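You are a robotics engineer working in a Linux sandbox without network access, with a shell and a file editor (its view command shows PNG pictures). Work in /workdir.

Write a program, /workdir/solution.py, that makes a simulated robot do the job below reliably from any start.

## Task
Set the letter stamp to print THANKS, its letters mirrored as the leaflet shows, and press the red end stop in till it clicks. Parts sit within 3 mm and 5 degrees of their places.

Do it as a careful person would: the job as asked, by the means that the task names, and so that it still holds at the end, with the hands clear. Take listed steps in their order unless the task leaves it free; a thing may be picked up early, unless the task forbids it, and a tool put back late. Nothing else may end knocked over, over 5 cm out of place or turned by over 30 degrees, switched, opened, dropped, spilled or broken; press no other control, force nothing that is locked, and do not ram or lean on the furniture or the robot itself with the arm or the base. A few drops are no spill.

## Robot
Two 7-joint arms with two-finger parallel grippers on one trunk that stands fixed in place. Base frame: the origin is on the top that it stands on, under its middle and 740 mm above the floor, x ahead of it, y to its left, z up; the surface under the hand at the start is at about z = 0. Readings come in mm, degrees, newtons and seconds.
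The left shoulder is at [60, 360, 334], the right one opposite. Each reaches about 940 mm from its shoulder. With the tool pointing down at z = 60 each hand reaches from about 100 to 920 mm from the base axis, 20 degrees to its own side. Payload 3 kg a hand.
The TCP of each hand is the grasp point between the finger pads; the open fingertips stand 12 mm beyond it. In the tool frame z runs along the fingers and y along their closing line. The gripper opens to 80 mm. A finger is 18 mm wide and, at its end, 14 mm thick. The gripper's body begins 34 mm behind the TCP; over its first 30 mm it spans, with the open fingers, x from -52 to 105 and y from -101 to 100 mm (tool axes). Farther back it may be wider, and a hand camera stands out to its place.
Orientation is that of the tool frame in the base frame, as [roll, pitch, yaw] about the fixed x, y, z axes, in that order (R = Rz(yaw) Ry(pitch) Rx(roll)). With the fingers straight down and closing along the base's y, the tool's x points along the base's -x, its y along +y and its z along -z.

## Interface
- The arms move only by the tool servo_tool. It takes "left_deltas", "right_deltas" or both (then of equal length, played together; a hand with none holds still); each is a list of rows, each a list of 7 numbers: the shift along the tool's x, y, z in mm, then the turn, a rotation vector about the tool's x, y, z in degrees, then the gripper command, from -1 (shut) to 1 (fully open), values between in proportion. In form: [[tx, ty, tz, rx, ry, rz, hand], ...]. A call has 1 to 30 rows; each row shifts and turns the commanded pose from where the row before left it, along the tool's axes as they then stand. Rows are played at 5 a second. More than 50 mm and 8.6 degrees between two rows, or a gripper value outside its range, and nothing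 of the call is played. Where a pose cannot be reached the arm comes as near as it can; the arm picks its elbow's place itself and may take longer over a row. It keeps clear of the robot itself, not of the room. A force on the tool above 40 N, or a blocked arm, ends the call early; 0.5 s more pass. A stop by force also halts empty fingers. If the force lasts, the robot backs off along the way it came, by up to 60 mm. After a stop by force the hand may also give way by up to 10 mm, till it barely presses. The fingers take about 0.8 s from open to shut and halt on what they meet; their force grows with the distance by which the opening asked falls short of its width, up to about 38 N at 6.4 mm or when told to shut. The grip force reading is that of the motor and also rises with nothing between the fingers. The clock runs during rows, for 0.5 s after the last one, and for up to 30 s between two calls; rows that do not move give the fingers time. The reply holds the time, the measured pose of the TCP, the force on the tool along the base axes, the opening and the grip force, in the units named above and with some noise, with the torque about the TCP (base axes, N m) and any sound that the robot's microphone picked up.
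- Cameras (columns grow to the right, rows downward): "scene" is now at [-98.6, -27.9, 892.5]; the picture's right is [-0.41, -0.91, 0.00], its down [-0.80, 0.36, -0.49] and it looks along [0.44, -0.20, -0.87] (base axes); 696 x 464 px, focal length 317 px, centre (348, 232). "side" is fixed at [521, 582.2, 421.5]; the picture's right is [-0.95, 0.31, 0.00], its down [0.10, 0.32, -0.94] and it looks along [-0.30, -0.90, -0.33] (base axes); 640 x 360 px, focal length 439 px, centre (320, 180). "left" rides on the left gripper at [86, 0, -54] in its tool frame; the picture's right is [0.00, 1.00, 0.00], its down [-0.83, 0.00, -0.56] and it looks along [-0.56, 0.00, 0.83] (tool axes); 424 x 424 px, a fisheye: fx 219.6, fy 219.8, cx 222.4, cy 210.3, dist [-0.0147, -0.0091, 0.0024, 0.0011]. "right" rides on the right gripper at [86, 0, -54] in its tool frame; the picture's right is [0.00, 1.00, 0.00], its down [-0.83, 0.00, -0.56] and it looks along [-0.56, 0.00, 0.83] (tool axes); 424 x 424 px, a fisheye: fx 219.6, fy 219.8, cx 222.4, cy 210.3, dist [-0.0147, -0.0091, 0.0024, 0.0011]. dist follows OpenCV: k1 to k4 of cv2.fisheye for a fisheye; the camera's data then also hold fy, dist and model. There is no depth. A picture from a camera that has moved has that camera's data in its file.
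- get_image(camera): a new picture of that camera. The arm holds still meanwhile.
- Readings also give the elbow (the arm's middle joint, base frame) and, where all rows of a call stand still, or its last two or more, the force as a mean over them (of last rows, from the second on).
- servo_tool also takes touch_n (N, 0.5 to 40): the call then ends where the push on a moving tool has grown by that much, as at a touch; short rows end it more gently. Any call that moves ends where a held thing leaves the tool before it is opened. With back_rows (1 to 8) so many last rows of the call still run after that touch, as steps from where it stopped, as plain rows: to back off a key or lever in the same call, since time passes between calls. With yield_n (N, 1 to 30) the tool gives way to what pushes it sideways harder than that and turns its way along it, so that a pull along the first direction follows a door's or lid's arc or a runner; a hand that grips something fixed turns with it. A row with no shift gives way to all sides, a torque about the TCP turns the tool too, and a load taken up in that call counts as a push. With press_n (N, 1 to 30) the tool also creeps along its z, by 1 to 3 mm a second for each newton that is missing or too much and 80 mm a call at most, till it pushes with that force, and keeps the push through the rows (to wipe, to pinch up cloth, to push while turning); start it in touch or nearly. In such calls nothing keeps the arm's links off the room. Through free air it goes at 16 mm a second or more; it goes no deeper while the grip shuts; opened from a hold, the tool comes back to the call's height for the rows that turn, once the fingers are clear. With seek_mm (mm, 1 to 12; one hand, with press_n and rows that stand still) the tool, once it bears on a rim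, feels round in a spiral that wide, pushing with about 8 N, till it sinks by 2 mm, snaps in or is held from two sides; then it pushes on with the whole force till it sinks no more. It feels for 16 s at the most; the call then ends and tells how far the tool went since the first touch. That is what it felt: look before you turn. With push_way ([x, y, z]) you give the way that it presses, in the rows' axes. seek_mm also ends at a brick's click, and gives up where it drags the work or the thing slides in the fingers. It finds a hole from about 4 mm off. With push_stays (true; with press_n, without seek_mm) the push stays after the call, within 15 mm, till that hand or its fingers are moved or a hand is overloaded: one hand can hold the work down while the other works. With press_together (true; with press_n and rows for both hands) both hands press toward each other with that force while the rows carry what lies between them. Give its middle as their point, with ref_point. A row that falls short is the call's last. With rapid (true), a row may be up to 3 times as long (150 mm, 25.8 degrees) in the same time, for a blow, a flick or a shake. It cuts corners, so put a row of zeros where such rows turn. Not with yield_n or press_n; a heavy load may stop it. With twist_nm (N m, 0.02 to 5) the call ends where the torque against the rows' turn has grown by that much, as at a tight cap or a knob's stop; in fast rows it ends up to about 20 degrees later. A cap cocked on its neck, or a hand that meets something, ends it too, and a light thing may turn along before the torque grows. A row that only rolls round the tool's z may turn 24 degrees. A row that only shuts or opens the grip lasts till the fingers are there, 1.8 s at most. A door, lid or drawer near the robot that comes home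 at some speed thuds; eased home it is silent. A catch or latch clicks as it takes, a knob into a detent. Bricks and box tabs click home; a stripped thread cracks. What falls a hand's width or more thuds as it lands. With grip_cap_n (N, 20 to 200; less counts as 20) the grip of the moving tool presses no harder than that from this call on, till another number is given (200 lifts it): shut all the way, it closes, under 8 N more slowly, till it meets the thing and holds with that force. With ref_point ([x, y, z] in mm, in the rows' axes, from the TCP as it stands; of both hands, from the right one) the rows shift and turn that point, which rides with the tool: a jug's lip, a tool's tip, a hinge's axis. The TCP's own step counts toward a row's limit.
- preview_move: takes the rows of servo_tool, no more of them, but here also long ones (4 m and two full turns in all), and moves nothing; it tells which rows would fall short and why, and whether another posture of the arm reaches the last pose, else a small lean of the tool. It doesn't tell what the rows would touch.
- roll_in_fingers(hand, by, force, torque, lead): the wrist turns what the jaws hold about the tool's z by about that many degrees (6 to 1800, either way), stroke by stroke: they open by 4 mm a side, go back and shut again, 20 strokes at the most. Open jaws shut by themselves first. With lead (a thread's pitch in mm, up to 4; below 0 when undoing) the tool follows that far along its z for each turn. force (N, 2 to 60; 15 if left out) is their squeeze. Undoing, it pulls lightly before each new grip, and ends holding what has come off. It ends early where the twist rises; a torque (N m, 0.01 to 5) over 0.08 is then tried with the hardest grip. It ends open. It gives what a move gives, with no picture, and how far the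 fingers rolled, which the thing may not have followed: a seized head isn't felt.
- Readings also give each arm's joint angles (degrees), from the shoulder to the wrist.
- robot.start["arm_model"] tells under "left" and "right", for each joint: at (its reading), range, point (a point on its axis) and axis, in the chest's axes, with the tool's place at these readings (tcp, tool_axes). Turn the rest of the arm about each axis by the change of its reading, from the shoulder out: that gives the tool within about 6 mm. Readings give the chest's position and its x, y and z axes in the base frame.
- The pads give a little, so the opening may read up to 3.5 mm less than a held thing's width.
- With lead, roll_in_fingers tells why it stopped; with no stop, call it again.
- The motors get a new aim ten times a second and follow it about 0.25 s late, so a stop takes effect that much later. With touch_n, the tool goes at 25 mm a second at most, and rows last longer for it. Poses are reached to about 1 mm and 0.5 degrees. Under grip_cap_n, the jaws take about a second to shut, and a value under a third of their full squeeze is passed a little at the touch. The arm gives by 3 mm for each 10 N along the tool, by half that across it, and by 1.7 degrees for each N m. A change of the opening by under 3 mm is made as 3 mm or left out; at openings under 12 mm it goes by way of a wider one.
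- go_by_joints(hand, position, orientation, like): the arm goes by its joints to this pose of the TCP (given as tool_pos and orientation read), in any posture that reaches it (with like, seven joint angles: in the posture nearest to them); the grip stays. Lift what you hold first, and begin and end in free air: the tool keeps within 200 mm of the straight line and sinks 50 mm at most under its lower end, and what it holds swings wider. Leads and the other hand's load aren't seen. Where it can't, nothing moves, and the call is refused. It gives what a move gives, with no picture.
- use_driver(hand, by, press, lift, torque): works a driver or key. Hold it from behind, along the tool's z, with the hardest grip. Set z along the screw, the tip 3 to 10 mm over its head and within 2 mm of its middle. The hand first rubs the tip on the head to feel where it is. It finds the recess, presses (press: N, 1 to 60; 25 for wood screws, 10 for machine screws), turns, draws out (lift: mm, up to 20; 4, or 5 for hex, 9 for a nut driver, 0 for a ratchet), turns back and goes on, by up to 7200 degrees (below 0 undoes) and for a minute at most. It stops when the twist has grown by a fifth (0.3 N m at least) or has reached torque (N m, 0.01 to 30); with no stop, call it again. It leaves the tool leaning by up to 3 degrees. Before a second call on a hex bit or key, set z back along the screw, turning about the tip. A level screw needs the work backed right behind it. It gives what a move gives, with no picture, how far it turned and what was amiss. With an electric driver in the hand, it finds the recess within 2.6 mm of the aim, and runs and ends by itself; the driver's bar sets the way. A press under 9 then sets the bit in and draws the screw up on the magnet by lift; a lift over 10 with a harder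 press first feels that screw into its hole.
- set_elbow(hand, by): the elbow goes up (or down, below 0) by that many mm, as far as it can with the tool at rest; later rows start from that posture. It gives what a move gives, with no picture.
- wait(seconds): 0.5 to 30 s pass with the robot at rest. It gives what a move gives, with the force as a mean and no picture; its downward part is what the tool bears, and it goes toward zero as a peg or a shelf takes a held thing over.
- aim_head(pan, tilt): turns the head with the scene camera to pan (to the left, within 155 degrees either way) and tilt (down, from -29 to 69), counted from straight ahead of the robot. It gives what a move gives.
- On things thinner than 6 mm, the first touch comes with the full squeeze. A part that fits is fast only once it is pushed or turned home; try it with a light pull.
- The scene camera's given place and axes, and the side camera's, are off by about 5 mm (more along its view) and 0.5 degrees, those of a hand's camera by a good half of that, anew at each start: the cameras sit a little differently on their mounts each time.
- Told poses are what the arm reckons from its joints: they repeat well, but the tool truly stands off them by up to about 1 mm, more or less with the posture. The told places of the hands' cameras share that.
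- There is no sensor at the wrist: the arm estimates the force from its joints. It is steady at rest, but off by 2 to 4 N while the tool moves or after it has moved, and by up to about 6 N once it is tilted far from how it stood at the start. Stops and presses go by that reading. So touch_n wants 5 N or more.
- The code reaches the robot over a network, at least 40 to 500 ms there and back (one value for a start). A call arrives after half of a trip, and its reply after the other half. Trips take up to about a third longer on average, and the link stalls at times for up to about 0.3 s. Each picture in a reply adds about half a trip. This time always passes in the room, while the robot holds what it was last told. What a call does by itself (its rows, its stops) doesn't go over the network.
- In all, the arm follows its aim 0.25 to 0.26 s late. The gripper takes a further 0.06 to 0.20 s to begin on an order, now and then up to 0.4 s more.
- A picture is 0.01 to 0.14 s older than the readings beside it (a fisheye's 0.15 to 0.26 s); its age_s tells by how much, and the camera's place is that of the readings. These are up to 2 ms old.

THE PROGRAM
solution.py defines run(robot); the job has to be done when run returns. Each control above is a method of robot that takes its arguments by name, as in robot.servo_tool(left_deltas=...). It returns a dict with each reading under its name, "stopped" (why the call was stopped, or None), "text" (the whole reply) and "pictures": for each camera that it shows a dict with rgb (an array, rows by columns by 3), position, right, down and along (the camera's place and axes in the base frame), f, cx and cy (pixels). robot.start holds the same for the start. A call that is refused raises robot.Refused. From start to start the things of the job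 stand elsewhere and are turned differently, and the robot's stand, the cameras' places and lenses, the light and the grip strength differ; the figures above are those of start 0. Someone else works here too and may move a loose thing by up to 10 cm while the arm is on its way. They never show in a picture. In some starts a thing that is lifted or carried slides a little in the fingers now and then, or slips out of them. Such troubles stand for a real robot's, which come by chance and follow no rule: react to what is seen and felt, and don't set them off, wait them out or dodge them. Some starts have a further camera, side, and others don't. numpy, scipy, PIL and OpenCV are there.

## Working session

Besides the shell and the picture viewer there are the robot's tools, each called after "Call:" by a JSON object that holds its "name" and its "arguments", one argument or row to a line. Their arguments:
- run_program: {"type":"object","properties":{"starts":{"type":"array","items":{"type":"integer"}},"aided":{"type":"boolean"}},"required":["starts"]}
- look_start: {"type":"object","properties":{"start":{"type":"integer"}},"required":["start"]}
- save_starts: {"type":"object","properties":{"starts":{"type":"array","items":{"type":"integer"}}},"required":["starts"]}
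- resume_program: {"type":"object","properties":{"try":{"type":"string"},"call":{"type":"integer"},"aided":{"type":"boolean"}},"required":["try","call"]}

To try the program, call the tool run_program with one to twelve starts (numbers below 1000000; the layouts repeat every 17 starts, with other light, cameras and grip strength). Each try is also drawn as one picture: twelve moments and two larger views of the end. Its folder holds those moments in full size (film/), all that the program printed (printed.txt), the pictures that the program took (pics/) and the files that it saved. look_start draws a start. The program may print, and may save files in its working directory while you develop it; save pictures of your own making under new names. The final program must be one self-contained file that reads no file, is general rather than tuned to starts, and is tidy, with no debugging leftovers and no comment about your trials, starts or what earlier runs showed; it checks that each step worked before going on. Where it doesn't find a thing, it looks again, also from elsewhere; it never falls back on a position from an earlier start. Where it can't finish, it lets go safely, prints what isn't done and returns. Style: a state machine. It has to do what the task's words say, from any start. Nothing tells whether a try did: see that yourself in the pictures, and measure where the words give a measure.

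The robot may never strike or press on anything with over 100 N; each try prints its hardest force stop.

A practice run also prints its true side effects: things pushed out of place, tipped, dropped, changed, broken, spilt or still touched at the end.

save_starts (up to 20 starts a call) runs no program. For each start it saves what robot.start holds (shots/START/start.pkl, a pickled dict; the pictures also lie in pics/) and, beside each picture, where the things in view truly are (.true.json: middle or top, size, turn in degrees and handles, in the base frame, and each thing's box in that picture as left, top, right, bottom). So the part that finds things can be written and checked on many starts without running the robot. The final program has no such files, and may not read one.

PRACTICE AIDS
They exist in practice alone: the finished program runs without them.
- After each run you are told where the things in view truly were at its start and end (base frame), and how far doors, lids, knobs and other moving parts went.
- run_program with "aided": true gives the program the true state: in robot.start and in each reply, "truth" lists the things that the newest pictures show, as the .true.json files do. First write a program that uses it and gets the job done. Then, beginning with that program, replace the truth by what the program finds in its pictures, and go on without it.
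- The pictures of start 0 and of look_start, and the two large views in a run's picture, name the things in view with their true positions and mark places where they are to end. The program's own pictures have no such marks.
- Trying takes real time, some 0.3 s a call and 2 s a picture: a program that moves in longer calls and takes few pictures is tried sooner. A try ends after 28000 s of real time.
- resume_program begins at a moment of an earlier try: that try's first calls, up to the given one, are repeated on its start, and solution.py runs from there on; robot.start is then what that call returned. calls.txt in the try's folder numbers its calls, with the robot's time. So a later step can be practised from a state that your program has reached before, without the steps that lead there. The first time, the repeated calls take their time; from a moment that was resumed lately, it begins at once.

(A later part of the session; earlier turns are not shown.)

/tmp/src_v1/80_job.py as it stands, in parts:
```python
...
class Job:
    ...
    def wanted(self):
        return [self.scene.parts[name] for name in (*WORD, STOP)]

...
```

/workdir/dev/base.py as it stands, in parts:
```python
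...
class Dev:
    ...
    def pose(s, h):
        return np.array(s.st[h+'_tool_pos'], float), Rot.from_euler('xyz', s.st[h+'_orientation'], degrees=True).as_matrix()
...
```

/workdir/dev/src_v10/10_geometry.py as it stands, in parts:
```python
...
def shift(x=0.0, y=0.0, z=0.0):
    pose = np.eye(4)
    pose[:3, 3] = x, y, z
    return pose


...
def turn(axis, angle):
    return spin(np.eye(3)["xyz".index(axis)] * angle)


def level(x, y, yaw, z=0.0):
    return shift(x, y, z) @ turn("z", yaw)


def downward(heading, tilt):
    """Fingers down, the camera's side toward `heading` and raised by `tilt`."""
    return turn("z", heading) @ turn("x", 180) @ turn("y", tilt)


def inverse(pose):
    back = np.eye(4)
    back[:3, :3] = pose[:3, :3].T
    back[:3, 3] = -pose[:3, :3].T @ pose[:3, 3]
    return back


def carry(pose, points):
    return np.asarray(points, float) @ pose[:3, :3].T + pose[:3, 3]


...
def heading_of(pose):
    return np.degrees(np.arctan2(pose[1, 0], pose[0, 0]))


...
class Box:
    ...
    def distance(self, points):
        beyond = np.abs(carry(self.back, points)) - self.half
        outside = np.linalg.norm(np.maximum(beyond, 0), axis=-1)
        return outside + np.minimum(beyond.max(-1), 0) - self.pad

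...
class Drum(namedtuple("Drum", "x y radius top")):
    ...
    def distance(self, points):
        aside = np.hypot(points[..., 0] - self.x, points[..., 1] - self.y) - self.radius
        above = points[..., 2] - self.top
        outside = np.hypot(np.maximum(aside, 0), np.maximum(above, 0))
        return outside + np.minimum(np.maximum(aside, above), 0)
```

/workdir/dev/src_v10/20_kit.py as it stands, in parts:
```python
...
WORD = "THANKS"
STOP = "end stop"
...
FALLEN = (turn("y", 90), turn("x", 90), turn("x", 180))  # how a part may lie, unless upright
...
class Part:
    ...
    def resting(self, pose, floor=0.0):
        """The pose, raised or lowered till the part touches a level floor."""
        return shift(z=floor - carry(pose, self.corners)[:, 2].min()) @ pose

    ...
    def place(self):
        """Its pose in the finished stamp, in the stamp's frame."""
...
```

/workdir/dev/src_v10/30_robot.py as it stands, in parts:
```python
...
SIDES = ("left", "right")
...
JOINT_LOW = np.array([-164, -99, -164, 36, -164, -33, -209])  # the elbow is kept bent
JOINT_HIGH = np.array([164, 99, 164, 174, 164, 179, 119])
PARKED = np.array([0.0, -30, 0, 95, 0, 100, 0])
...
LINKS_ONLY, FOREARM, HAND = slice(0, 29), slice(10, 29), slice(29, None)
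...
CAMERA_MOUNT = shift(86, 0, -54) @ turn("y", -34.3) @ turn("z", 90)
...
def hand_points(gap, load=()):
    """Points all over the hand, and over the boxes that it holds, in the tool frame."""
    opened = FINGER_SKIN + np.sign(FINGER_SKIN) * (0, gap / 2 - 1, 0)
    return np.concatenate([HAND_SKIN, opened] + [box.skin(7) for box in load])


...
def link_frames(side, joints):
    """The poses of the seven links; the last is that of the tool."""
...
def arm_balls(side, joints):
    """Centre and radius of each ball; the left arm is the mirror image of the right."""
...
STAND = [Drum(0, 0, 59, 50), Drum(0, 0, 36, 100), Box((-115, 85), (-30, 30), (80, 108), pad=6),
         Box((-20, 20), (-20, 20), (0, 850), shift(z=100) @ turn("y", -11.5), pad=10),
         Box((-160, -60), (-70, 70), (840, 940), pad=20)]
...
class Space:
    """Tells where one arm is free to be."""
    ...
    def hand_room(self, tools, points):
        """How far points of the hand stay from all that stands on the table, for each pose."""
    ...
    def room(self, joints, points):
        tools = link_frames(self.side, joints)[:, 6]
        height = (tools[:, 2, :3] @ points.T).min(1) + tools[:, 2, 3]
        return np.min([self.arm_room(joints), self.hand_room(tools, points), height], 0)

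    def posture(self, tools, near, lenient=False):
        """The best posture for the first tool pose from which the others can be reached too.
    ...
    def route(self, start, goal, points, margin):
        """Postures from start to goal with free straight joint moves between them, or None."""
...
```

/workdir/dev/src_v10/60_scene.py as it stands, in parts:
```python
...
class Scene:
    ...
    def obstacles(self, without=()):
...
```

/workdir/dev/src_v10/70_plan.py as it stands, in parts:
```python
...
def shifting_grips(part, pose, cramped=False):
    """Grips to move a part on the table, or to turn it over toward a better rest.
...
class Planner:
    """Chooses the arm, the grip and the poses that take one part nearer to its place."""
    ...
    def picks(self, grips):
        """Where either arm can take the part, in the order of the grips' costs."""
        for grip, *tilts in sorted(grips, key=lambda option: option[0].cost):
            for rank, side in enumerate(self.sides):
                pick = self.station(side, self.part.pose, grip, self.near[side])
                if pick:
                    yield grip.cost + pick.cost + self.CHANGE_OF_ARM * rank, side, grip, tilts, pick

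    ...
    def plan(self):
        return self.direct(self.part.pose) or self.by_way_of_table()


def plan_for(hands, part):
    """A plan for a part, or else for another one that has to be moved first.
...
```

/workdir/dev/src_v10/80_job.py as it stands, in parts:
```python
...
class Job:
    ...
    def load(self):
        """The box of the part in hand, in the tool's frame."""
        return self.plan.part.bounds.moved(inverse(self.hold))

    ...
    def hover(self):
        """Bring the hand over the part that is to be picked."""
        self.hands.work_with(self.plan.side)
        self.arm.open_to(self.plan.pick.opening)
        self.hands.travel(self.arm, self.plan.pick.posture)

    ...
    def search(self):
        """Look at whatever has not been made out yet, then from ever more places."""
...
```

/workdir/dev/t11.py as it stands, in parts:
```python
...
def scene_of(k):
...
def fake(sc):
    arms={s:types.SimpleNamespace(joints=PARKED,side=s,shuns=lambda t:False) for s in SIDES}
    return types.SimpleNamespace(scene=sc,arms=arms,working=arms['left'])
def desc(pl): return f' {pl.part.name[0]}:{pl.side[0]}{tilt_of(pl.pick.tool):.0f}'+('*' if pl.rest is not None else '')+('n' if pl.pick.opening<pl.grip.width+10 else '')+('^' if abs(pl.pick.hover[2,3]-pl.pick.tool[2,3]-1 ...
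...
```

```bash
cd /workdir && cat > dev/t57.py <<'EOF'
import glob,re,numpy as np
rows=[]
for d in sorted(glob.glob('runs/02[3-7]*')):
    try: C={int(l.split()[0]):(float(l.split()[1]),l.split()[3]) for l in open(d+'/calls.txt') if l[0].isdigit()}; L=open(d+'/trace.txt').read().split('\n')
    except Exception as e: continue
    prev=None
    for l in L:
        p=re.match(r'   #(\d+) t(\d+) ([lr]) \[(.*?)\].* q\[(.*?)\]',l)
        if p:
            n=int(p[1]); cur=(n,p[3],np.array(p[4].split(),float),np.array(p[5].split(','),float))
            if prev and prev[0]==n-1 and prev[1]==p[3] and n in C and C[n][1]=='go_by_joints' and C[n-1][1]=='go_by_joints':
                rows.append((np.abs(cur[3]-prev[3]).max(),np.linalg.norm(cur[2]-prev[2]),C[n][0]-C[n-1][0]))
            prev=cur
        elif re.match(r'[A-Z_]+ cpu',l): prev=None
R=np.array(rows); print(len(R))
for lo,hi in ((0,3),(3,6),(6,10),(10,15),(15,20),(20,30),(30,45),(45,60),(60,100),(100,200)):
    m=(R[:,0]>=lo)&(R[:,0]<hi)
    if m.any(): print(lo,hi,m.sum(),'dist',np.median(R[m,1]).round(),'dt min/25%/med',R[m,2].min().round(1),np.percentile(R[m,2],25).round(1),np.median(R[m,2]).round(1))
EOF
python3 dev/t57.py; head -12 runs/027_start630/calls.txt; grep -n -A8 '^CARRY' runs/027_start630/trace.txt | grep -v refine | cut -c1-230 | head -70
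```

```text
593
0 3 14 dist 0.0 dt min/25%/med 1.1 1.4 1.8
3 6 1 dist 30.0 dt min/25%/med 2.6 2.6 2.6
6 10 17 dist 55.0 dt min/25%/med 1.0 1.1 1.2
10 15 30 dist 69.0 dt min/25%/med 1.0 1.2 1.2
15 20 26 dist 59.0 dt min/25%/med 1.2 1.3 1.3
20 30 132 dist 91.0 dt min/25%/med 1.3 1.5 1.6
30 45 172 dist 160.0 dt min/25%/med 1.2 1.7 1.8
45 60 60 dist 116.0 dt min/25%/med 1.6 2.0 2.1
60 100 110 dist 190.0 dt min/25%/med 1.2 2.4 2.6
100 200 31 dist 101.0 dt min/25%/med 3.2 3.6 3.7
1 0.1 s get_image
2 0.4 s get_image
3 1.8 s servo_tool
4 3.5 s go_by_joints
5 4.3 s servo_tool
6 4.4 s get_image
7 6.4 s go_by_joints
8 7.9 s go_by_joints
9 9.5 s go_by_joints
10 10.3 s servo_tool
11 10.5 s get_image
12 12.8 s go_by_joints
42:CARRY cpu8
43-   #32 t44 l [ 276.1 -128.2  147.4] rel[-94.3   1.3 147.4] h107 t7 gap25.2 F[-1.2  0.3 -0.9] q[44, 18, 24, 125, -21, 46, 9]  
44-   #33 t46 l [ 275.4 -288.8  133.7] rel[ 66.3   0.4 133.7] h90 t0 gap25.2 F[-1.7  2.1 -2. ] q[37, 46, 42, 93, -37, 55, 2]  
45-AIM cpu8
46-   #34 t47 l [ 274.7 -288.4  134. ] rel[ 65.9  -0.3 134. ] h90 t0 gap25.2 F[-1.5  2.4 -1.6] q[37, 46, 42, 94, -37, 55, 3]  
47-   look 6 (call 35)
48-  hold change T [ 1.2  0.1 -0.4][-0.1  0.9  0. ]
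49-  holder [ 274.9 -221.4    0.1] -90.05 share 0.81
50-LOWER cpu9
--
77:CARRY cpu14
78-   #52 t77 l [194.8 -83.5 124.7] rel[-137.9  -80.4  124.7] h120 t10 gap22.8 F[-1.1  0.4 -1. ] q[48, 12, 24, 138, -4, 41, 15]  
79-SET_DOWN cpu14
80-   #53 t79 l [194.7 -83.3  54.8] rel[-138.1  -80.5   54.8] h120 t10 gap22.8 F[-2.4  1.7  0.2] q[51, 23, 20, 137, -11, 32, 20]  
81-   #54 t82 l [194.8 -83.4  25.4] rel[-138.   -80.4   25.4] h120 t10 gap22.8 F[-2.6  1.6  2.3] q[52, 27, 18, 135, -14, 29, 22]  
82-   #55 t83 l [194.7 -83.7  24.2] rel[-137.7  -80.5   24.2] h120 t10 gap40.8 F[-2.1  0.8  0.2] q[52, 28, 18, 135, -14, 29, 22]  
83-   #56 t85 l [194.8 -83.5 124.8] rel[-137.9  -80.4  124.8] h120 t10 gap40.8 F[-1.1  1.  -0.9] q[48, 12, 24, 138, -4, 41, 15]  
84-   #57 t86 l [194.8 -83.5 124.4] rel[-137.9  -80.4  124.4] h120 t10 gap40.8 F[-1.   0.9 -0.9] q[48, 12, 24, 138, -5, 41, 15]  
85-   look 9 (call 58)
--
112:CARRY cpu18
113-   #67 t103 l [194.9 -83.4 125. ] rel[-138.   -80.3  125. ] h150 t-0 gap22.8 F[-2.1 -0.3 -1.4] q[55, 8, 18, 144, -6, 28, 47]  
114-SET_DOWN cpu18
115-   #68 t104 l [194.6 -83.   55. ] rel[-138.4  -80.6   55. ] h150 t0 gap22.8 F[-0.5  0.4  0.2] q[58, 20, 13, 143, -14, 18, 54]  
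116-   #69 t105 l [194.5 -82.8  53.9] rel[-138.6  -80.7   53.9] h150 t0 gap0.0 F[-0.5 -0.1  0.1] q[58, 20, 12, 143, -14, 18, 54]  STOP stopped in row 1 (left hand): the held thing left the tool; the commanded pose is now the measu
117-  SETBACK the letter H has slipped out
118-RECOVER cpu18
119-   #70 t108 l [194.7 -82.  125.2] rel[-139.4  -80.5  125.2] h150 t-0 gap0.0 F[-1.8  2.2 -0.5] q[54, 8, 18, 145, -6, 28, 47]  
120-CHOOSE cpu18
--
153:CARRY cpu22
154-   #84 t132 l [ 247.4 -174.4  140.4] rel[-47.6 -27.7 140.4] h77 t-24 gap25.2 F[-0.5  2.7 -0.6] q[23, 24, 44, 137, 0, 8, -41]  
155-   #85 t134 l [ 274.8 -263.9  136.9] rel[ 41.9  -0.2 136.9] h90 t-24 gap25.2 F[-1.4  0.3 -1.1] q[50, 30, 20, 119, -2, 10, -22]  
156-AIM cpu22
157-   #86 t134 l [ 274.9 -263.7  136.9] rel[ 41.7  -0.1 136.9] h90 t-24 gap25.2 F[-1.1  0.3 -1. ] q[50, 30, 20, 119, -2, 10, -22]  
158-   look 13 (call 87)
159-  hold change H [-0.2  0.  -1.3][-0.1  1.2  0. ]
160-  holder [ 275.1 -221.5    0.4] -90.16 share 0.96
161-LOWER cpu22
--
188:CARRY cpu25
189-   #105 t181 l [ 339.6 -286.9  223. ] rel[ 65.8  65.1 223. ] h31 t7 gap25.2 F[ 0.7 -0.1 -1.7] q[47, 33, 25, 93, -26, 54, -66]  
190-   #106 t184 l [ 274.  -241.8  135.5] rel[ 20.8  -0.5 135.5] h90 t12 gap25.2 F[-0.5  0.7 -0.2] q[35, 45, 45, 94, -37, 68, 2]  
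191-AIM cpu25
192-   #107 t185 l [ 274.4 -241.6  135.4] rel[ 20.6  -0.1 135.4] h90 t12 gap25.2 F[-1.3  0.1 -0.4] q[35, 45, 45, 94, -36, 68, 2]  
193-   look 16 (call 108)
194-  hold change A [0.2 0.  0.2][-0.2  0.6  0. ]
195-  holder [ 274.4 -221.6   -0. ] -89.72 share 0.69
196-LOWER cpu26
--
224:CARRY cpu31
225-   #126 t217 l [195.7 -80.2 124.6] rel[-141.5  -78.9  124.6] h-120 t30 gap35.0 F[-1.   1.6  0.1] q[-5, 25, 74, 154, 29, 1, 94]  
226-SET_DOWN cpu31
227-   #127 t218 l [195.2 -80.7  54.5] rel[-141.   -79.4   54.5] h-120 t30 gap35.0 F[0.4 1.6 0.8] q[10, 38, 57, 151, 27, -9, 89]  
228-   #128 t221 l [195.6 -80.9  24.6] rel[-140.8  -79.    24.6] h-120 t30 gap35.0 F[0.9 1.8 0.3] q[13, 44, 52, 149, 26, -13, 86]  
229-   #129 t222 l [195.6 -80.8  24.5] rel[-140.9  -79.    24.5] h-120 t30 gap47.0 F[0.9 1.8 0.4] q[13, 44, 52, 149, 26, -13, 86]  
230-   #130 t224 l [196.  -81.6 124.3] rel[-140.1  -78.6  124.3] h-120 t30 gap47.0 F[-0.4  2.5 -1.2] q[-5, 25, 73, 154, 31, 2, 93]  
231-   #131 t225 l [196.  -81.7 124.2] rel[-140.   -78.6  124.2] h-120 t30 gap47.0 F[-0.7  2.4 -1.2] q[-5, 25, 73, 154, 31, 2, 92]  
232-   look 19 (call 132)
--
259:CARRY cpu35
260-   #142 t246 l [ 274.4 -215.7  133.8] rel[ -6.1  -0.1 133.8] h90 t-0 gap25.2 F[-1.3  0.4  0.4] q[65, 26, 5, 113, -3, 40, -18]  
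261-AIM cpu35
262-   #143 t247 l [ 274.4 -215.7  133.9] rel[ -6.1  -0.1 133.9] h90 t-0 gap25.2 F[-1.2  0.5  0.6] q[65, 26, 5, 113, -3, 40, -18]  
263-   look 21 (call 144)
264-  hold change N [ 0.6 -0.1 -1.2][ 0.  -0.8 -0.1]
265-  holder [ 274.6 -221.8    0.4] -89.99 share 0.92
266-LOWER cpu35
267-   #145 t249 l [ 275.2 -211.1  126.1] rel[-10.7   0.6 126.1] h90 t1 gap25.2 F[-1.7  0.1 -0.3] q[65, 27, 5, 114, -4, 40, -18]  
--
```

```bash
cd /workdir && cat > dev/t58.py <<'EOF'
import sys,json,glob,numpy as np
d,lo,hi=sys.argv[1],int(sys.argv[2]),int(sys.argv[3])
for l in open(f'runs/{d}/calls.txt'):
    if not l[0].isdigit(): continue
    n=int(l.split()[0])
    if lo<=n<=hi:
        f=glob.glob(f'runs/{d}/pics/{n:03d}_*.json'); s=''
        if f: j=json.load(open(f[0])); s=f"{f[0].split('_')[-1]} {np.round(j['position'])} along{np.round(j['along'],2)}"
        print(l.strip(),s)
EOF
python3 dev/t58.py 028_start649 140 185; python3 - <<'EOF'
__name__='x'; exec(open('/workdir/dev/t11.py').read().split("if __name__")[0])
for k in (3,15):
    sc=scene_of(k); print(k,'bench',sc.bench[:3,3],'leaflet',carry(inverse(sc.bench),sc.leaflet[:3,3]).round(),heading_of(sc.leaflet).round(),{n:(p.pose[:2,3].round().tolist()) for n,p in sc.parts.items()})
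EOF
```

```text
140 258.4 s servo_tool 
141 261.1 s servo_tool 
142 262.3 s servo_tool 
143 265.0 s servo_tool 
144 266.5 s go_by_joints left.json [ 326. -120.  168.] along[ 0.   -0.73 -0.68]
145 270.1 s go_by_joints 
146 273.3 s go_by_joints 
147 274.3 s servo_tool 
148 274.7 s get_image 
149 279.4 s servo_tool left.json [ 509. -283.  179.] along[-0.49  0.27 -0.83]
150 281.3 s go_by_joints 
151 283.2 s go_by_joints 
152 284.2 s servo_tool 
153 284.5 s get_image 
154 286.9 s servo_tool 
155 289.5 s servo_tool 
156 290.8 s servo_tool 
157 293.4 s servo_tool left.json [ 326. -279.  188.] along[ 0.    0.56 -0.83]
158 296.4 s go_by_joints 
159 297.5 s servo_tool 
160 297.8 s get_image 
161 299.7 s servo_tool 
162 301.8 s servo_tool 
163 304.4 s servo_tool 
164 306.5 s servo_tool 
165 307.7 s servo_tool 
166 309.3 s servo_tool left.json [ 326. -280.  192.] along[ 0.    0.59 -0.81]
167 310.4 s servo_tool 
168 310.7 s get_image 
169 314.9 s servo_tool 
170 316.8 s go_by_joints left.json [361.  98. 179.] along[-0.53 -0.18 -0.83]
171 318.6 s go_by_joints 
172 319.7 s servo_tool 
173 320.1 s get_image 
174 322.1 s servo_tool 
175 324.8 s servo_tool 
176 326.2 s servo_tool 
177 328.8 s servo_tool 
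178 330.9 s go_by_joints 
179 334.7 s go_by_joints 
180 335.7 s servo_tool 
181 336.1 s get_image left.json [ 327. -172.  240.] along[ 0.33 -0.   -0.94]
182 339.3 s go_by_joints 
183 340.6 s go_by_joints 
184 341.7 s servo_tool 
185 342.1 s get_image 
3 bench [ 325. -172.    0.] leaflet [ 65. 179.   0.] -92.0 {'T': [205.0, -116.0], 'H': [221.0, -392.0], 'A': [433.0, -240.0], 'N': [278.0, 72.0], 'K': [315.0, -375.0], 'S': [145.0, -244.0], 'E': [335.0, 38.0], 'R': [265.0, -377.0], 'end stop': [432.0, -140.0]}
15 bench [ 325. -172.    0.] leaflet [-124.  173.    0.] -92.0 {'T': [352.0, -329.0], 'H': [191.0, -322.0], 'A': [221.0, -124.0], 'N': [185.0, -58.0], 'K': [244.0, -300.0], 'S': [258.0, -211.0], 'E': [335.0, 38.0], 'R': [265.0, -377.0], 'end stop': [295.0, -26.0]}
```

View /workdir/runs/028_start649/film.png

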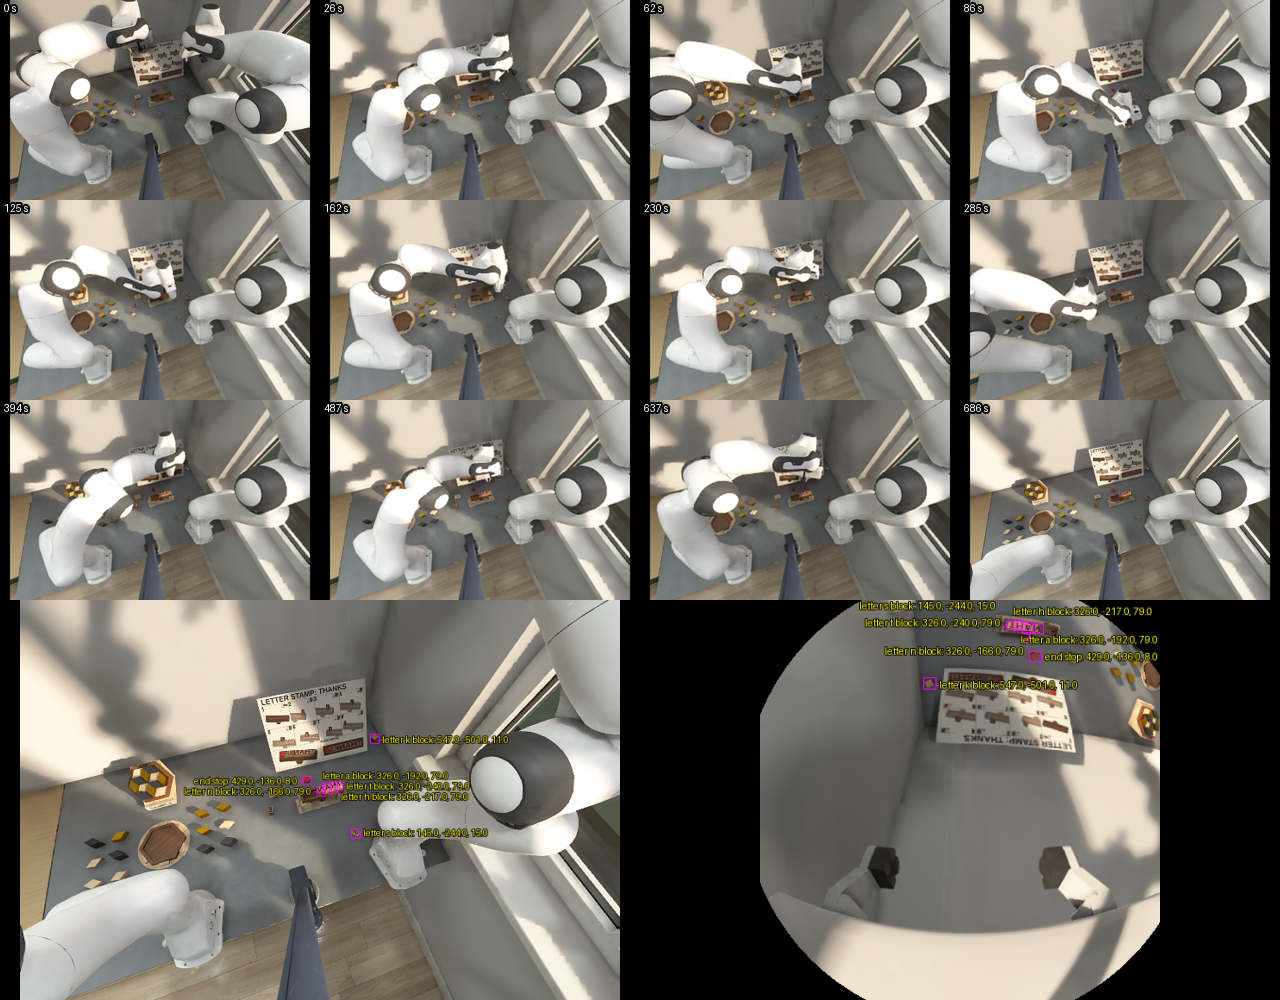

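```bash
cd /workdir && python3 dev/t58.py 028_start644 185 245 | cut -c1-100 | awk 'NR%1==0' | head -70; cat > dev/t59.py <<'EOF'
__name__='x'; exec(open('/workdir/dev/t11.py').read().split("if __name__")[0])
sc=scene_of(15)
for n in WORD: p=sc.parts[n]; p.pose=sc.stamp@p.place(); sc.row.append(p)
S=sc.parts[STOP]; H=fake(sc)
for yaw in (0,30,60,90,120,150):
    S.pose=S.resting(level(-25,-77,yaw)@FALLEN[2]); t0=time.time(); pl=plan_for(H,S); t1=time.time()
    if pl is None: print(yaw,'none',f'{t1-t0:.0f}s'); continue
    sp=Space(pl.side,sc.obstacles(),PARKED); pts=hand_points(pl.pick.opening); out=[]
    for m in (15,8):
        r=sp.route(PARKED,pl.pick.posture,pts,m); out.append(None if r is None else len(r))
    print(yaw,desc(pl),f'h{heading_of(pl.pick.tool):.0f}',pl.pick.posture.round(),'room',sp.room(pl.pick.posture[None],pts).round(1),out,f'{t1-t0:.0f}s {time.time()-t1:.0f}s',flush=True)
EOF
python3 dev/t59.py
```

```text
185 293.1 s servo_tool 
186 295.8 s servo_tool 
187 296.8 s servo_tool 
188 299.2 s servo_tool 
189 301.2 s go_by_joints 
190 303.4 s go_by_joints 
191 304.2 s servo_tool 
192 304.4 s get_image 
193 306.7 s go_by_joints 
194 307.5 s servo_tool left.json [ 324. -214.  170.] along[ 0.    0.74 -0.68]
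195 307.6 s get_image 
196 309.8 s go_by_joints 
197 311.4 s go_by_joints 
198 312.2 s servo_tool 
199 312.4 s get_image left.json [306. -86. 194.] along[-0.05  0.24 -0.97]
200 314.3 s go_by_joints 
201 315.2 s servo_tool 
202 315.3 s get_image 
203 317.2 s go_by_joints 
204 318.0 s servo_tool 
205 318.1 s get_image 
206 321.0 s go_by_joints 
207 322.9 s go_by_joints 
208 323.7 s servo_tool 
209 323.9 s get_image 
210 328.4 s go_by_joints 
211 330.5 s go_by_joints 
212 333.1 s go_by_joints 
213 334.6 s servo_tool left.json [150. -81. 194.] along[ 0.21 -0.12 -0.97]
214 334.8 s get_image 
215 338.5 s servo_tool 
216 368.9 s servo_tool 
217 386.0 s go_by_joints left.json [115. -62. 152.] along[ 0.6  -0.34 -0.72]
218 388.2 s go_by_joints 
219 389.9 s go_by_joints 
220 390.8 s servo_tool 
221 408.8 s servo_tool 
222 426.3 s servo_tool 
223 441.5 s servo_tool 
224 457.1 s servo_tool 
225 473.4 s servo_tool 
226 504.5 s servo_tool left.json [ 324. -174.  238.] along[ 0.33 -0.   -0.94]
227 536.5 s servo_tool 
228 567.9 s servo_tool 
229 599.2 s servo_tool left.json [228. -88. 258.] along[ 0.33 -0.   -0.94]
230 630.2 s servo_tool 
231 661.5 s servo_tool 
232 692.8 s servo_tool 
233 724.1 s servo_tool left.json [ 366. -319.  168.] along[ 0.29  0.16 -0.94]
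234 755.0 s servo_tool 
235 785.8 s servo_tool 
236 817.1 s servo_tool left.json [ 293. -172.  258.] along[ 0.33 -0.   -0.94]
237 848.1 s servo_tool 
238 879.4 s servo_tool 
239 910.2 s servo_tool left.json [ 124. -172.  258.] along[ 0.32 -0.   -0.95]
240 941.5 s servo_tool 
241 972.5 s servo_tool 
242 1003.9 s servo_tool 
243 1034.9 s servo_tool 
244 1065.9 s servo_tool left.json [ 426. -164.  168.] along[-0.   -0.33 -0.94]
245 1079.9 s go_by_joints 
0  e:l53*^ h75 [ 75.  43.  30. 104. -17.  94.  11.] room [1.2] [None, None] 2s 13s
30  e:l53* h60 [ 54.  57.  62. 103. -42. 110.  19.] room [7.1] [None, None] 2s 13s
60  e:l48* h60 [ 50.  60.  66. 105. -46. 107.  21.] room [5.6] [None, None] 2s 13s
90  e:r-32* h-90 [  81.  -12.   25.  168. -153.    9. -191.] room [7.] [None, None] 2s 13s
120  e:l53* h60 [ 54.  57.  62. 103. -42. 110.  19.] room [7.1] [None, None] 2s 13s
150  e:l53* h60 [ 54.  57.  62. 103. -42. 110.  19.] room [7.1] [None, None] 2s 13s
```

```bash
cd /workdir && cat > dev/t60.py <<'EOF'
__name__='x'; exec(open('/workdir/dev/t11.py').read().split("if __name__")[0])
sc=scene_of(15)
for n in WORD: p=sc.parts[n]; p.pose=sc.stamp@p.place(); sc.row.append(p)
S=sc.parts[STOP]; H=fake(sc)
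S.pose=S.resting(level(-25,-77,30)@FALLEN[2]); pl=plan_for(H,S)
sp=Space(pl.side,sc.obstacles(),PARKED); pts=hand_points(pl.pick.opening)
def why(q):
    T=link_frames(sp.side,q)[6]; b=arm_balls(sp.side,q); P=carry(T,pts)
    h=[x.distance(P).min() for x in sp.all_boxes]; a=[(x.distance(b[FOREARM,:3])-b[FOREARM,3]).min() for x in STAND]
    o=(np.linalg.norm(b[:,None,:3]-sp.other_arm[None,:,:3],axis=-1)-b[:,None,3]-sp.other_arm[None,:,3]).min()
    return f'{T[:3,3].round()} hand {min(h):.0f}@{np.argmin(h)-len(sp.boxes)} arm {min(a):.0f}@{np.argmin(a)} other {o:.0f} room {sp.room(q[None],pts)[0]:.0f}'
for s in np.linspace(0,1,21): print(round(s,2),why(pl.pick.posture+s*(PARKED-pl.pick.posture)))
print(arm_balls(sp.side,pl.pick.posture)[10:].round())
P=Planner(H,S)
for c,side,g,t,pick in itertools.islice(P.picks(shifting_grips(S,S.pose)),25): print(round(c),side,round(heading_of(pick.tool)),t,pick.hover[:3,3].round(),pick.posture.round(),Space(side,sc.obstacles(),PARKED).room(pick.posture[None],pts).round())
EOF
python3 dev/t60.py
```

```text
0.0 [-27. -80. 122.] hand 18@2 arm 15@3 other 15 room 7
0.05 [ 18. -91. 134.] hand 32@3 arm 29@3 other -27 room -35
0.1 [ 64. -98. 149.] hand 47@3 arm -24@9 other -56 room -64
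0.15 [ 110. -101.  166.] hand 60@3 arm -58@9 other -102 room -110
0.2 [ 155. -100.  186.] hand 79@9 arm -35@9 other -79 room -87
0.25 [200. -95. 208.] hand 80@9 arm 9@9 other -16 room -24
0.3 [244. -86. 232.] hand 97@9 arm 72@9 other 35 room 27
0.35 [285. -73. 259.] hand 131@9 arm 123@9 other 79 room 30
0.4 [324. -55. 288.] hand 174@9 arm 170@9 other 130 room 30
0.45 [360. -33. 319.] hand 206@-2 arm 224@9 other 171 room 30
0.5 [393.  -8. 351.] hand 203@-2 arm 238@6 other 152 room 30
0.55 [421.  21. 385.] hand 200@-19 arm 244@6 other 145 room 30
0.6 [445.  53. 420.] hand 181@-19 arm 250@6 other 160 room 30
0.65 [463.  88. 457.] hand 169@-19 arm 256@6 other 192 room 30
0.7 [476. 125. 494.] hand 165@-19 arm 254@4 other 226 room 30
0.75 [483. 163. 531.] hand 169@-19 arm 249@4 other 259 room 30
0.8 [485. 203. 568.] hand 180@-19 arm 228@13 other 298 room 30
0.85 [479. 243. 605.] hand 196@-19 arm 188@13 other 329 room 30
0.9 [468. 283. 641.] hand 212@-19 arm 152@13 other 362 room 30
0.95 [450. 322. 676.] hand 235@-19 arm 119@13 other 397 room 30
1.0 [425. 360. 709.] hand 265@-19 arm 90@13 other 433 room 30
[[ 205.   78.  430.   60.]
 [ 182.   39.  443.   60.]
 [ 161.   -4.  458.   60.]
 [ 130.  -38.  457.   60.]
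 [  98.  -66.  432.   60.]
 [  55.  -79.  414.   58.]
 [  -2.  -79.  401.   45.]
 [ -47.  -85.  387.   38.]
 [ -83. -105.  367.   42.]
 [-119. -141.  335.   54.]
 [ -90. -167.  324.   54.]
 [ -54. -199.  311.   54.]
 [ -88. -214.  284.   52.]
 [-109. -223.  247.   48.]
 [-131. -261.  280.   48.]
 [ -95. -199.  226.   47.]
 [ -83. -178.  208.   47.]
 [-141. -141.  205.   30.]
 [ -23. -209.  205.   30.]
 [-116.  -95.  166.   38.]
 [   5. -165.  166.   38.]
 [ -55. -130.  166.   45.]
 [ -24.  -76.  233.   20.]
 [ -31.  -87.  128.   25.]]
5660 right -75 [np.float64(-18.0), np.float64(-18.0)] [-25. -78.  89.] [   4.   14.   81.  165. -124.    8.  101.] [9.]
5525 right -90 [np.float64(-18.0), np.float64(-18.0)] [-25. -78.  89.] [ 27. -19. 107. 165. 122.   6. -75.] [12.]
5793 right -90 [np.float64(-32.0), np.float64(-32.0)] [-25. -79. 123.] [  87.  -12.   17.  167. -149.    8. -197.] [21.]
5531 right -105 [np.float64(-18.0), np.float64(-18.0)] [-25. -78. 124.] [ 19.   1. 114. 164. 111. -18. -55.] [9.]
5740 right -105 [np.float64(-32.0), np.float64(-32.0)] [-26. -79. 123.] [ 44. -31. 100. 164. 143.   0. -69.] [2.]
5323 left 60 [np.float64(53.0), np.float64(53.0)] [-27. -80. 122.] [ 54.  57.  62. 103. -42. 110.  19.] [7.]
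5649 right 60 [np.float64(53.0), np.float64(53.0)] [-27. -80.  62.] [  33.  -47.  108.  164. -110.    9.   19.] [7.]
5375 left 75 [np.float64(53.0), np.float64(53.0)] [-26. -80.  87.] [ 75.  43.  30. 104. -17.  94.  11.] [1.]
5703 right 75 [np.float64(53.0), np.float64(53.0)] [-26. -80.  87.] [  40.  -40.  101.  168. -137.   18.   33.] [0.]
```

```bash
cd /workdir && cat > dev/t61.py <<'EOF'
"""Monte Carlo: can a part that fell be seen from above, planned for and routed to?"""
__name__='x'; exec(open('/workdir/dev/t11.py').read().split("if __name__")[0])
import pickle
def case(seed):
    R=np.random.default_rng(seed); k=int(R.integers(17)); sc=scene_of(k); m=int(R.integers(7))
    for p in sc.wanted[:m]: p.pose=sc.stamp@p.place(); sc.row.append(p)
    p=sc.wanted[m]
    if p.pose is None: return None
    a=p.pose[:2,3]; b=(sc.stamp@p.place())[:2,3]; at=a+(b-a)*max(0,R.uniform(-.4,1))
    obst=sc.obstacles(without=[p])+STAND[:2]+STAND[5:11]
    for _ in range(50):
        ang=R.uniform(0,2*np.pi); xy=at+R.exponential(90)*np.array([np.cos(ang),np.sin(ang)])
        rest=[np.eye(4),FALLEN[0],FALLEN[1],turn('y',-90),turn('x',-90),FALLEN[2]][R.integers(6)]
        if p.name==STOP and rest[2,2]>.9: rest=FALLEN[0]
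        pose=p.resting(level(*xy,R.uniform(0,360))@rest); c=carry(pose,p.corners)
        if xy[0]>-90 and min((o.distance(c)+getattr(o,'pad',0)+(20 if isinstance(o,Drum) and o.radius>100 else 0)).min() for o in obst)>0: break
    p.pose=pose; return k,sc,p,np.linalg.norm(xy-at)
def can_look(sc,eye):
    tools=[shift(*eye)@downward(h,t)@shift(*-CAMERA_MOUNT[:3,3]) for t in (15,30) for h in (180,150,210,120,240,90,270,0)]; pts=hand_points(40)
    for side in SIDES:
        sp=Space(side,sc.obstacles(),PARKED)
        for T in tools:
            if min(sp.hand_room(T,pts)[0],carry(T,pts)[:,2].min())>12 and sp.posture([T],PARKED): return True
    return False
def main(lo,hi):
  for seed in range(lo,hi):
    c=case(seed)
    if not c: continue
    k,sc,p,d=c; t0=time.time(); P=p.pose[:3,3]
    look=can_look(sc,(*P[:2],170)) or can_look(sc,(*P[:2],240)); H=fake(sc)
    pl=Planner(H,p).plan() or plan_for(H,p); res='noplan'; t1=time.time()
    if pl:
        sp=Space(pl.side,sc.obstacles(),PARKED); pts=hand_points(pl.pick.opening)
        r=sp.route(PARKED,pl.pick.posture,pts,15) or sp.route(PARKED,pl.pick.posture,pts,8)
        res='noroute' if r is None else 'ok'
        if r is None or len(r)>1: pickle.dump((pl.side,pl.pick.posture,pl.pick.opening),open(f'/tmp/route_{seed}.pkl','wb'))
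    print(seed,k,p.name[0],f'd{d:.0f}',P[:2].round(),carry(inverse(sc.bench),P)[:2].round(),f'up{p.pose[2,2]:.0f}','look' if look else 'NOLOOK',res,pl and desc(pl),f'{t1-t0:.0f}s {time.time()-t1:.0f}s',flush=True)
if sys.argv[0].endswith('t61.py'): main(int(sys.argv[1]),int(sys.argv[2]))
EOF
export OMP_NUM_THREADS=1 OPENBLAS_NUM_THREADS=1; (timeout 560 python3 dev/t61.py 0 300 > /tmp/mc_a.txt 2>&1 &) ; timeout 560 python3 dev/t61.py 300 600 > /tmp/mc_b.txt 2>&1; cat /tmp/mc_a.txt /tmp/mc_b.txt | wc -l; cat /tmp/mc_a.txt /tmp/mc_b.txt | grep -v ' look ok'
```

```text
314
28 11 S d433 [ 659. -397.] [225. 334.] up1 NOLOOK noplan None 36s 0s
99 16 N d243 [-48. -93.] [ -79. -373.] up-1 look noroute  N:r30* 2s 12s
307 16 K d319 [ 181. -447.] [ 275. -144.] up0 NOLOOK ok  K:r53*^ 1s 0s
318 1 e d161 [ 156. -296.] [  74. -119.] up0 look noplan None 51s 0s
389 2 T d337 [-20. -95.] [ -77. -345.] up0 look noroute  T:r-18* 2s 14s
453 12 H d325 [ -38. -160.] [ -12. -363.] up0 look noroute  H:r-18*^ 1s 13s
```

```bash
cd /workdir && pgrep -af t61; md5sum solution.py; ls /tmp/route_*.pkl | wc -l; cat /tmp/mc_a.txt /tmp/mc_b.txt | awk '{t=$NF; sub("s","",t); if (t>=2) print}' | head -40; cat dev/data.py dev/ed.py
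```

```text
1a28b4744ce14243d4ef970221c9cca9  solution.py
34
84 11 S d363 [ 346. -459.] [287.  21.] up0 look ok  S:r20*^ 11s 2s
110 10 e d37 [ 240. -398.] [-74. -85.] up0 look ok  e:r-0*^ 57s 2s
352 4 H d292 [ 439. -564.] [292. 114.] up1 look ok  H:r36 1s 2s
416 10 T d279 [ -60. -488.] [  16. -385.] up1 look ok  T:r36^ 1s 4s
477 10 S d111 [ 173. -491.] [  19. -152.] up0 look ok  S:r30*^ 2s 2s
import sys,pickle,glob; sys.path.insert(0,'dev')
from cam import tile,save,grid
for f in sorted(glob.glob('src/*.py')): exec(compile(open(f).read(),f,"exec"))
np.set_printoptions(suppress=True,precision=2,linewidth=200)
def toolpose(st,s):
    T=shift(*st[s+'_tool_pos']); T[:3,:3]=Rotation.from_euler('xyz',st[s+'_orientation'],True).as_matrix(); return T
def screens_(tool,gap): return [b.moved(tool,1.5) for b in HAND_BODY[:2]+fingers(gap)]
MOUNTS=pickle.load(open('dev/mounts.pkl','rb'))
RUNS=['005_start14','005_start3','005_start7']
def views():
    for run in RUNS:
        T,log=pickle.load(open(f'runs/{run}/log.pkl','rb'))
        for tag,s,p,st in log:
            tool=toolpose(st,s); yield run,T,tag,s,View(p,tool@MOUNTS[run,s],screens_(tool,80)),tool
def rect(v,pose,w,h,res):
    u,vv=np.meshgrid((np.arange(int(w/res))+.5)*res-w/2,(np.arange(int(h/res))+.5)*res-h/2)
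    return v.sample(v.pixels(carry(pose,np.stack([u,-vv,0*u],-1))))
def u8(im): return np.clip(im,0,255).astype(np.uint8)
def load(run): return pickle.load(open(f'runs/{run}/views.pkl','rb'))
def view_of(d): return View(d['picture'],d['tool']@d['mount'],[b.moved(d['tool'],0.7) for b in HAND_BODY[:2]+fingers(d['gap']+2)])
def scene_from(d):
    sc=Scene(); sc.bench,sc.stamp,sc.leaflet=d['bench'],d['stamp'],d['leaflet']
    for n,p in d['poses'].items(): sc.parts[n].pose=p
    sc.row=[sc.parts[n] for n in d['row']]; sc.strays=list(d.get('strays',[])); return sc
def fmt(T): return f'{T[:3,3]}{rotation_vector(T)}'
def _p(f): return '/workdir/'+(f if '/' in f else 'src/'+f)+('' if '.' in f else '.py')
def sub(f,a,b,n=1):
    f=_p(f); s=open(f).read(); assert a in s,(f,a); open(f,'w').write(s.replace(a,b,n))
def cut(f,a,b,new):
    """replace from marker a up to (not including) marker b"""
    f=_p(f); s=open(f).read(); i=s.index(a); j=s.index(b,i+1) if b else len(s); open(f,'w').write(s[:i]+new+s[j:])
```

```bash
cd /workdir && cat > dev/t62.py <<'EOF'
"""Benchmark of the route search."""
import sys; _a=sys.argv; sys.argv=['x']; exec(open('/workdir/dev/t61.py').read()); sys.argv=_a
def problems():
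    out=[]
    for f in sorted(glob.glob('/tmp/route_*.pkl')):
        seed=int(f[11:-4]); side,q,gap=pickle.load(open(f,'rb')); k,sc,p,d=case(seed); out.append((seed,Space(side,sc.obstacles(),PARKED),q,hand_points(gap)))
    sc=scene_of(15)
    for n in WORD: p=sc.parts[n]; p.pose=sc.stamp@p.place(); sc.row.append(p)
    S=sc.parts[STOP]; S.pose=S.resting(level(-25,-77,30)@FALLEN[2]); P=Planner(fake(sc),S)
    for i,(c,side,g,t,pick) in enumerate(P.picks(shifting_grips(S,S.pose))): out.append((f'm{i}',Space(side,sc.obstacles(),PARKED),pick.posture,hand_points(pick.opening)))
    return out
SWEEP=np.array([8,8,6,6,3,3,1.5])
def route2(self,start,goal,points,margin,N=600,seed=0):
    ends=np.array([start,goal]); at_ends=self.room(ends,points); calls=[0]
    def reach(a,b):
        steps=np.linspace(a,b,int(np.abs(b-a)@SWEEP/14)+2)
        for k in range(1,len(steps),10):
            some=steps[k:k+10]; calls[0]+=1
            away=np.linalg.norm(some[:,None]-ends,axis=2)
            ok=self.room(some,points)>=np.minimum(margin,(at_ends-1.5+0.3*away).min(1))
            if not ok.all(): return steps[k+ok.argmin()-1],False
        return b,True
    random=np.random.default_rng(seed); trees=[[[start]],[[goal]]]
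    def grow(tree,aim):
        branch=min(tree,key=lambda chain:np.linalg.norm((chain[-1]-aim)*SWEEP))
        end,arrived=reach(branch[-1],aim)
        if not arrived: end=branch[-1]+0.75*(end-branch[-1])
        if arrived or np.abs(end-branch[-1])@SWEEP>20: tree.append(branch+[end]); return end,arrived
        return None,False
    for attempt in range(N):
        grown,other=sorted(trees,key=len) if attempt%3 else trees[::1 if attempt%2 else -1]
        if attempt%2: aim=start+random.random()*(goal-start)+[0,-12,0,0,0,0,0]+random.normal(0,min(60,5+attempt/4),7)
        else: aim=grown[random.integers(len(grown))][-1]+random.normal(0,SIG,7)/SWEEP
        end,_=grow(grown,np.clip(aim,JOINT_LOW+6,JOINT_HIGH-6))
        if end is not None and grow(other,end)[1]: return trees[0][-1]+trees[1][-1][-2::-1],attempt
    return None,N
SIG=float(sys.argv[2]) if len(sys.argv)>2 else 100
if sys.argv[1]=='old':
    for name,sp,q,pts in problems():
        t0=time.time(); r=sp.route(PARKED,q,pts,15) or sp.route(PARKED,q,pts,8); dt=time.time()-t0
        if dt>.5: print(name,r and len(r),f'{dt:.0f}s',end=' | ',flush=True)
else:
    for name,sp,q,pts in problems():
        t0=time.time(); r,n=route2(sp,PARKED,q,pts,15)
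        if r is None: r,n=route2(sp,PARKED,q,pts,8); n+=1000
        dt=time.time()-t0
        if dt>.7: print(name,r and len(r),n,f'{dt:.0f}s',end=' | ',flush=True)
EOF
export OMP_NUM_THREADS=1 OPENBLAS_NUM_THREADS=1; (timeout 500 python3 dev/t62.py old > /tmp/a.txt 2>&1 &); timeout 500 python3 dev/t62.py new 100 > /tmp/b.txt 2>&1; cat /tmp/a.txt; echo; echo; cat /tmp/b.txt
```

```text
110 2 2s | 113 2 1s | 114 2 1s | 352 2 2s | 389 None 13s | 416 3 4s | 447 2 1s | 453 None 13s | 474 3 1s | 477 2 2s | 55 2 1s | 6 2 1s | 83 2 1s | 84 3 2s | 87 3 1s | 95 2 1s | 99 None 12s | m0 4 7s | m1 None 13s | m2 None 12s | m3 None 13s | m4 None 13s | m5 None 13s | m6 None 12s | 

110 10 52 1s | 114 11 43 1s | 352 13 52 1s | 389 None 1600 17s | 416 20 203 3s | 453 14 156 2s | 477 11 62 1s | 6 14 41 1s | 99 22 1189 9s | m0 13 163 2s | m1 None 1600 16s | m2 17 122 1s | m3 None 1600 18s | m4 None 1600 15s | m5 None 1600 12s | m6 None 1600 14s | m7 None 1600 13s | m8 None 1600 15s | 
```

```bash
cd /workdir && cat > dev/t63.py <<'EOF'
import sys; _a=sys.argv; exec(open('/workdir/dev/t62.py').read().split("SIG=float")[0])
def why(sp,q,pts):
    T=link_frames(sp.side,q)[6]; b=arm_balls(sp.side,q); P=carry(T,pts)
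    def gaps(a,b): return (np.linalg.norm(a[:,None,:3]-b[None,:,:3],axis=-1)-a[:,None,3]-b[None,:,3]).min()
    h=[x.distance(P).min() for x in sp.all_boxes]; a=[(x.distance(b[FOREARM,:3])-b[FOREARM,3]).min() for x in STAND]
    r=[(x.distance(b[LINKS_ONLY,:3])-b[LINKS_ONLY,3]).min() for x in sp.boxes]
    return f'{q.round()} tcp{T[:3,3].round()} el{b[9,:3].round()} wr{b[21,:3].round()} hand {min(h):.0f}@{np.argmin(h)-len(sp.boxes)} stand {min(a):.0f}@{np.argmin(a)} room {min(r)-8:.0f}@{np.argmin(r)} other {gaps(b,sp.other_arm)-8:.0f} self {gaps(b[19:],b[:6])-8:.0f} {gaps(b[HAND],b[:17])-8:.0f}'
for name,sp,q,pts in problems():
    if name in (389,'m1','m3','m5'):
        print(name,sp.side,why(sp,q,pts)); R=np.random.default_rng(0)
        for it in range(40):
            C=np.clip(q+R.normal(0,14,(60,7))/SWEEP,JOINT_LOW+6,JOINT_HIGH-6); r=sp.room(C,pts)
            q=C[(r-0.03*np.linalg.norm((C-PARKED)*SWEEP,axis=1)).argmax()]
            if it%8==7: print('   ',why(sp,q,pts))
EOF
OMP_NUM_THREADS=1 python3 dev/t63.py
```

```text
389 right [  8.   1. 129. 167. 111. -19. -45.] tcp[-21. -96. 120.] el[ -33. -343.  651.] wr[-120. -195.  296.] hand 26@3 stand 52@11 room 41@0 other 309 self 40 99
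    [  9.  -8. 117. 168.  90.  26. -32.] tcp[ -86. -129.   55.] el[ -76. -334.  635.] wr[ -74. -170.  275.] hand 31@-15 stand 30@3 room 41@0 other 266 self 56 169
    [ 18.  -9. 112. 167.  98.  42. -45.] tcp[-152. -157.   64.] el[ -79. -346.  634.] wr[ -87. -173.  279.] hand 39@10 stand 32@3 room 43@0 other 274 self 57 169
    [ 27. -13. 101. 168.  98.  44. -44.] tcp[-135. -150.   64.] el[ -96. -362.  626.] wr[ -78. -172.  280.] hand 35@10 stand 32@3 room 48@0 other 270 self 47 158
    [ 36. -13.  94. 168.  99.  49. -35.] tcp[-160. -157.   77.] el[ -91. -372.  628.] wr[ -82. -173.  287.] hand 46@10 stand 31@3 room 52@2 other 271 self 45 156
    [ 39. -10.  90. 168. 100.  43. -33.] tcp[-151. -143.   79.] el[ -78. -365.  635.] wr[ -80. -171.  291.] hand 47@2 stand 31@11 room 53@2 other 273 self 45 158
m1 right [ 27. -19. 107. 165. 122.   6. -75.] tcp[-25. -78.  89.] el[-123. -383.  609.] wr[-108. -171.  276.] hand 12@3 stand 25@11 room 48@0 other 284 self 28 154
    [ 34. -20. 109. 155. 104.  42. -43.] tcp[-264. -119.   94.] el[-123. -411.  605.] wr[-186. -169.  300.] hand 40@2 stand 31@3 room 52@2 other 286 self 123 188
    [ 42. -20. 107. 153.  51.  63. -31.] tcp[-225. -237.   92.] el[-115. -434.  605.] wr[-215. -188.  312.] hand 71@12 stand 31@11 room 40@0 other 354 self 133 149
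    [ 46. -17.  99. 148.  11.  72.  29.] tcp[-157. -180.  140.] el[-102. -424.  616.] wr[-232. -157.  351.] hand 70@11 stand 32@11 room 50@0 other 355 self 143 143
    [ 54. -19.  89. 145.  -8.  89.  31.] tcp[-102. -149.  208.] el[ -97. -435.  616.] wr[-242. -145.  384.] hand 44@11 stand 32@11 room 39@0 other 312 self 101 101
    [ 52. -20.  92. 144. -20. 102.  43.] tcp[ -61. -138.  261.] el[-104. -440.  610.] wr[-249. -146.  383.] hand 47@3 stand 37@11 room 34@0 other 311 self 81 81
m3 right [ 19.   1. 114. 164. 111. -18. -55.] tcp[-25. -78. 124.] el[ -30. -336.  652.] wr[-121. -175.  303.] hand 9@3 stand 30@11 room 44@0 other 293 self 45 117
    [ 26.  -0. 100. 168.  91.  25. -47.] tcp[-114. -128.   71.] el[ -34. -326.  650.] wr[ -78. -169.  290.] hand 33@-7 stand 32@3 room 47@0 other 267 self 47 154
    [ 32. -10.  96. 168.  99.  40. -26.] tcp[-139. -140.   72.] el[ -80. -359.  634.] wr[ -80. -170.  287.] hand 39@11 stand 31@11 room 51@0 other 272 self 47 165
    [ 36. -15.  94. 168.  98.  48. -29.] tcp[-151. -153.   74.] el[ -98. -378.  624.] wr[ -81. -173.  287.] hand 43@10 stand 30@3 room 52@2 other 269 self 45 158
    [ 40. -14.  89. 168. 102.  51. -20.] tcp[-167. -149.   85.] el[ -93. -379.  627.] wr[ -81. -171.  292.] hand 31@10 stand 31@11 room 53@2 other 273 self 45 164
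    [ 45. -12.  85. 168. 100.  52. -30.] tcp[-182. -164.   91.] el[ -80. -377.  634.] wr[ -86. -175.  295.] hand 34@10 stand 31@3 room 55@2 other 273 self 45 153
m5 left [ 54.  57.  62. 103. -42. 110.  19.] tcp[-27. -80. 122.] el[133.  91. 513.] wr[ -54. -199.  311.] hand 18@2 stand 15@3 room 145@13 other 7 self 317 96
    [ 63.  60.  51.  99. -18.  85.  67.] tcp[-144.  -96.   63.] el[100.  68. 486.] wr[ -61. -203.  242.] hand 33@2 stand 35@3 room 127@13 other 35 self 379 148
    [ 63.  58.  51. 101.  -5.  74.  53.] tcp[-192. -115.   81.] el[ 97.  73. 494.] wr[ -65. -196.  248.] hand 44@2 stand 33@3 room 129@13 other 38 self 381 173
    [ 60.  56.  52. 105.   1.  79.  78.] tcp[-185.  -81.  106.] el[108.  82. 507.] wr[ -52. -184.  256.] hand 31@11 stand 35@9 room 145@2 other 33 self 352 148
    [ 61.  53.  51. 105.   1.  80.  96.] tcp[-177.  -79.  108.] el[ 99.  87. 517.] wr[ -52. -182.  265.] hand 30@11 stand 32@3 room 149@2 other 30 self 346 141
    [ 62.  56.  53. 102.   1.  79.  79.] tcp[-203. -100.  115.] el[ 98.  79. 505.] wr[ -68. -195.  267.] hand 46@11 stand 33@3 room 137@2 other 33 self 369 149
```

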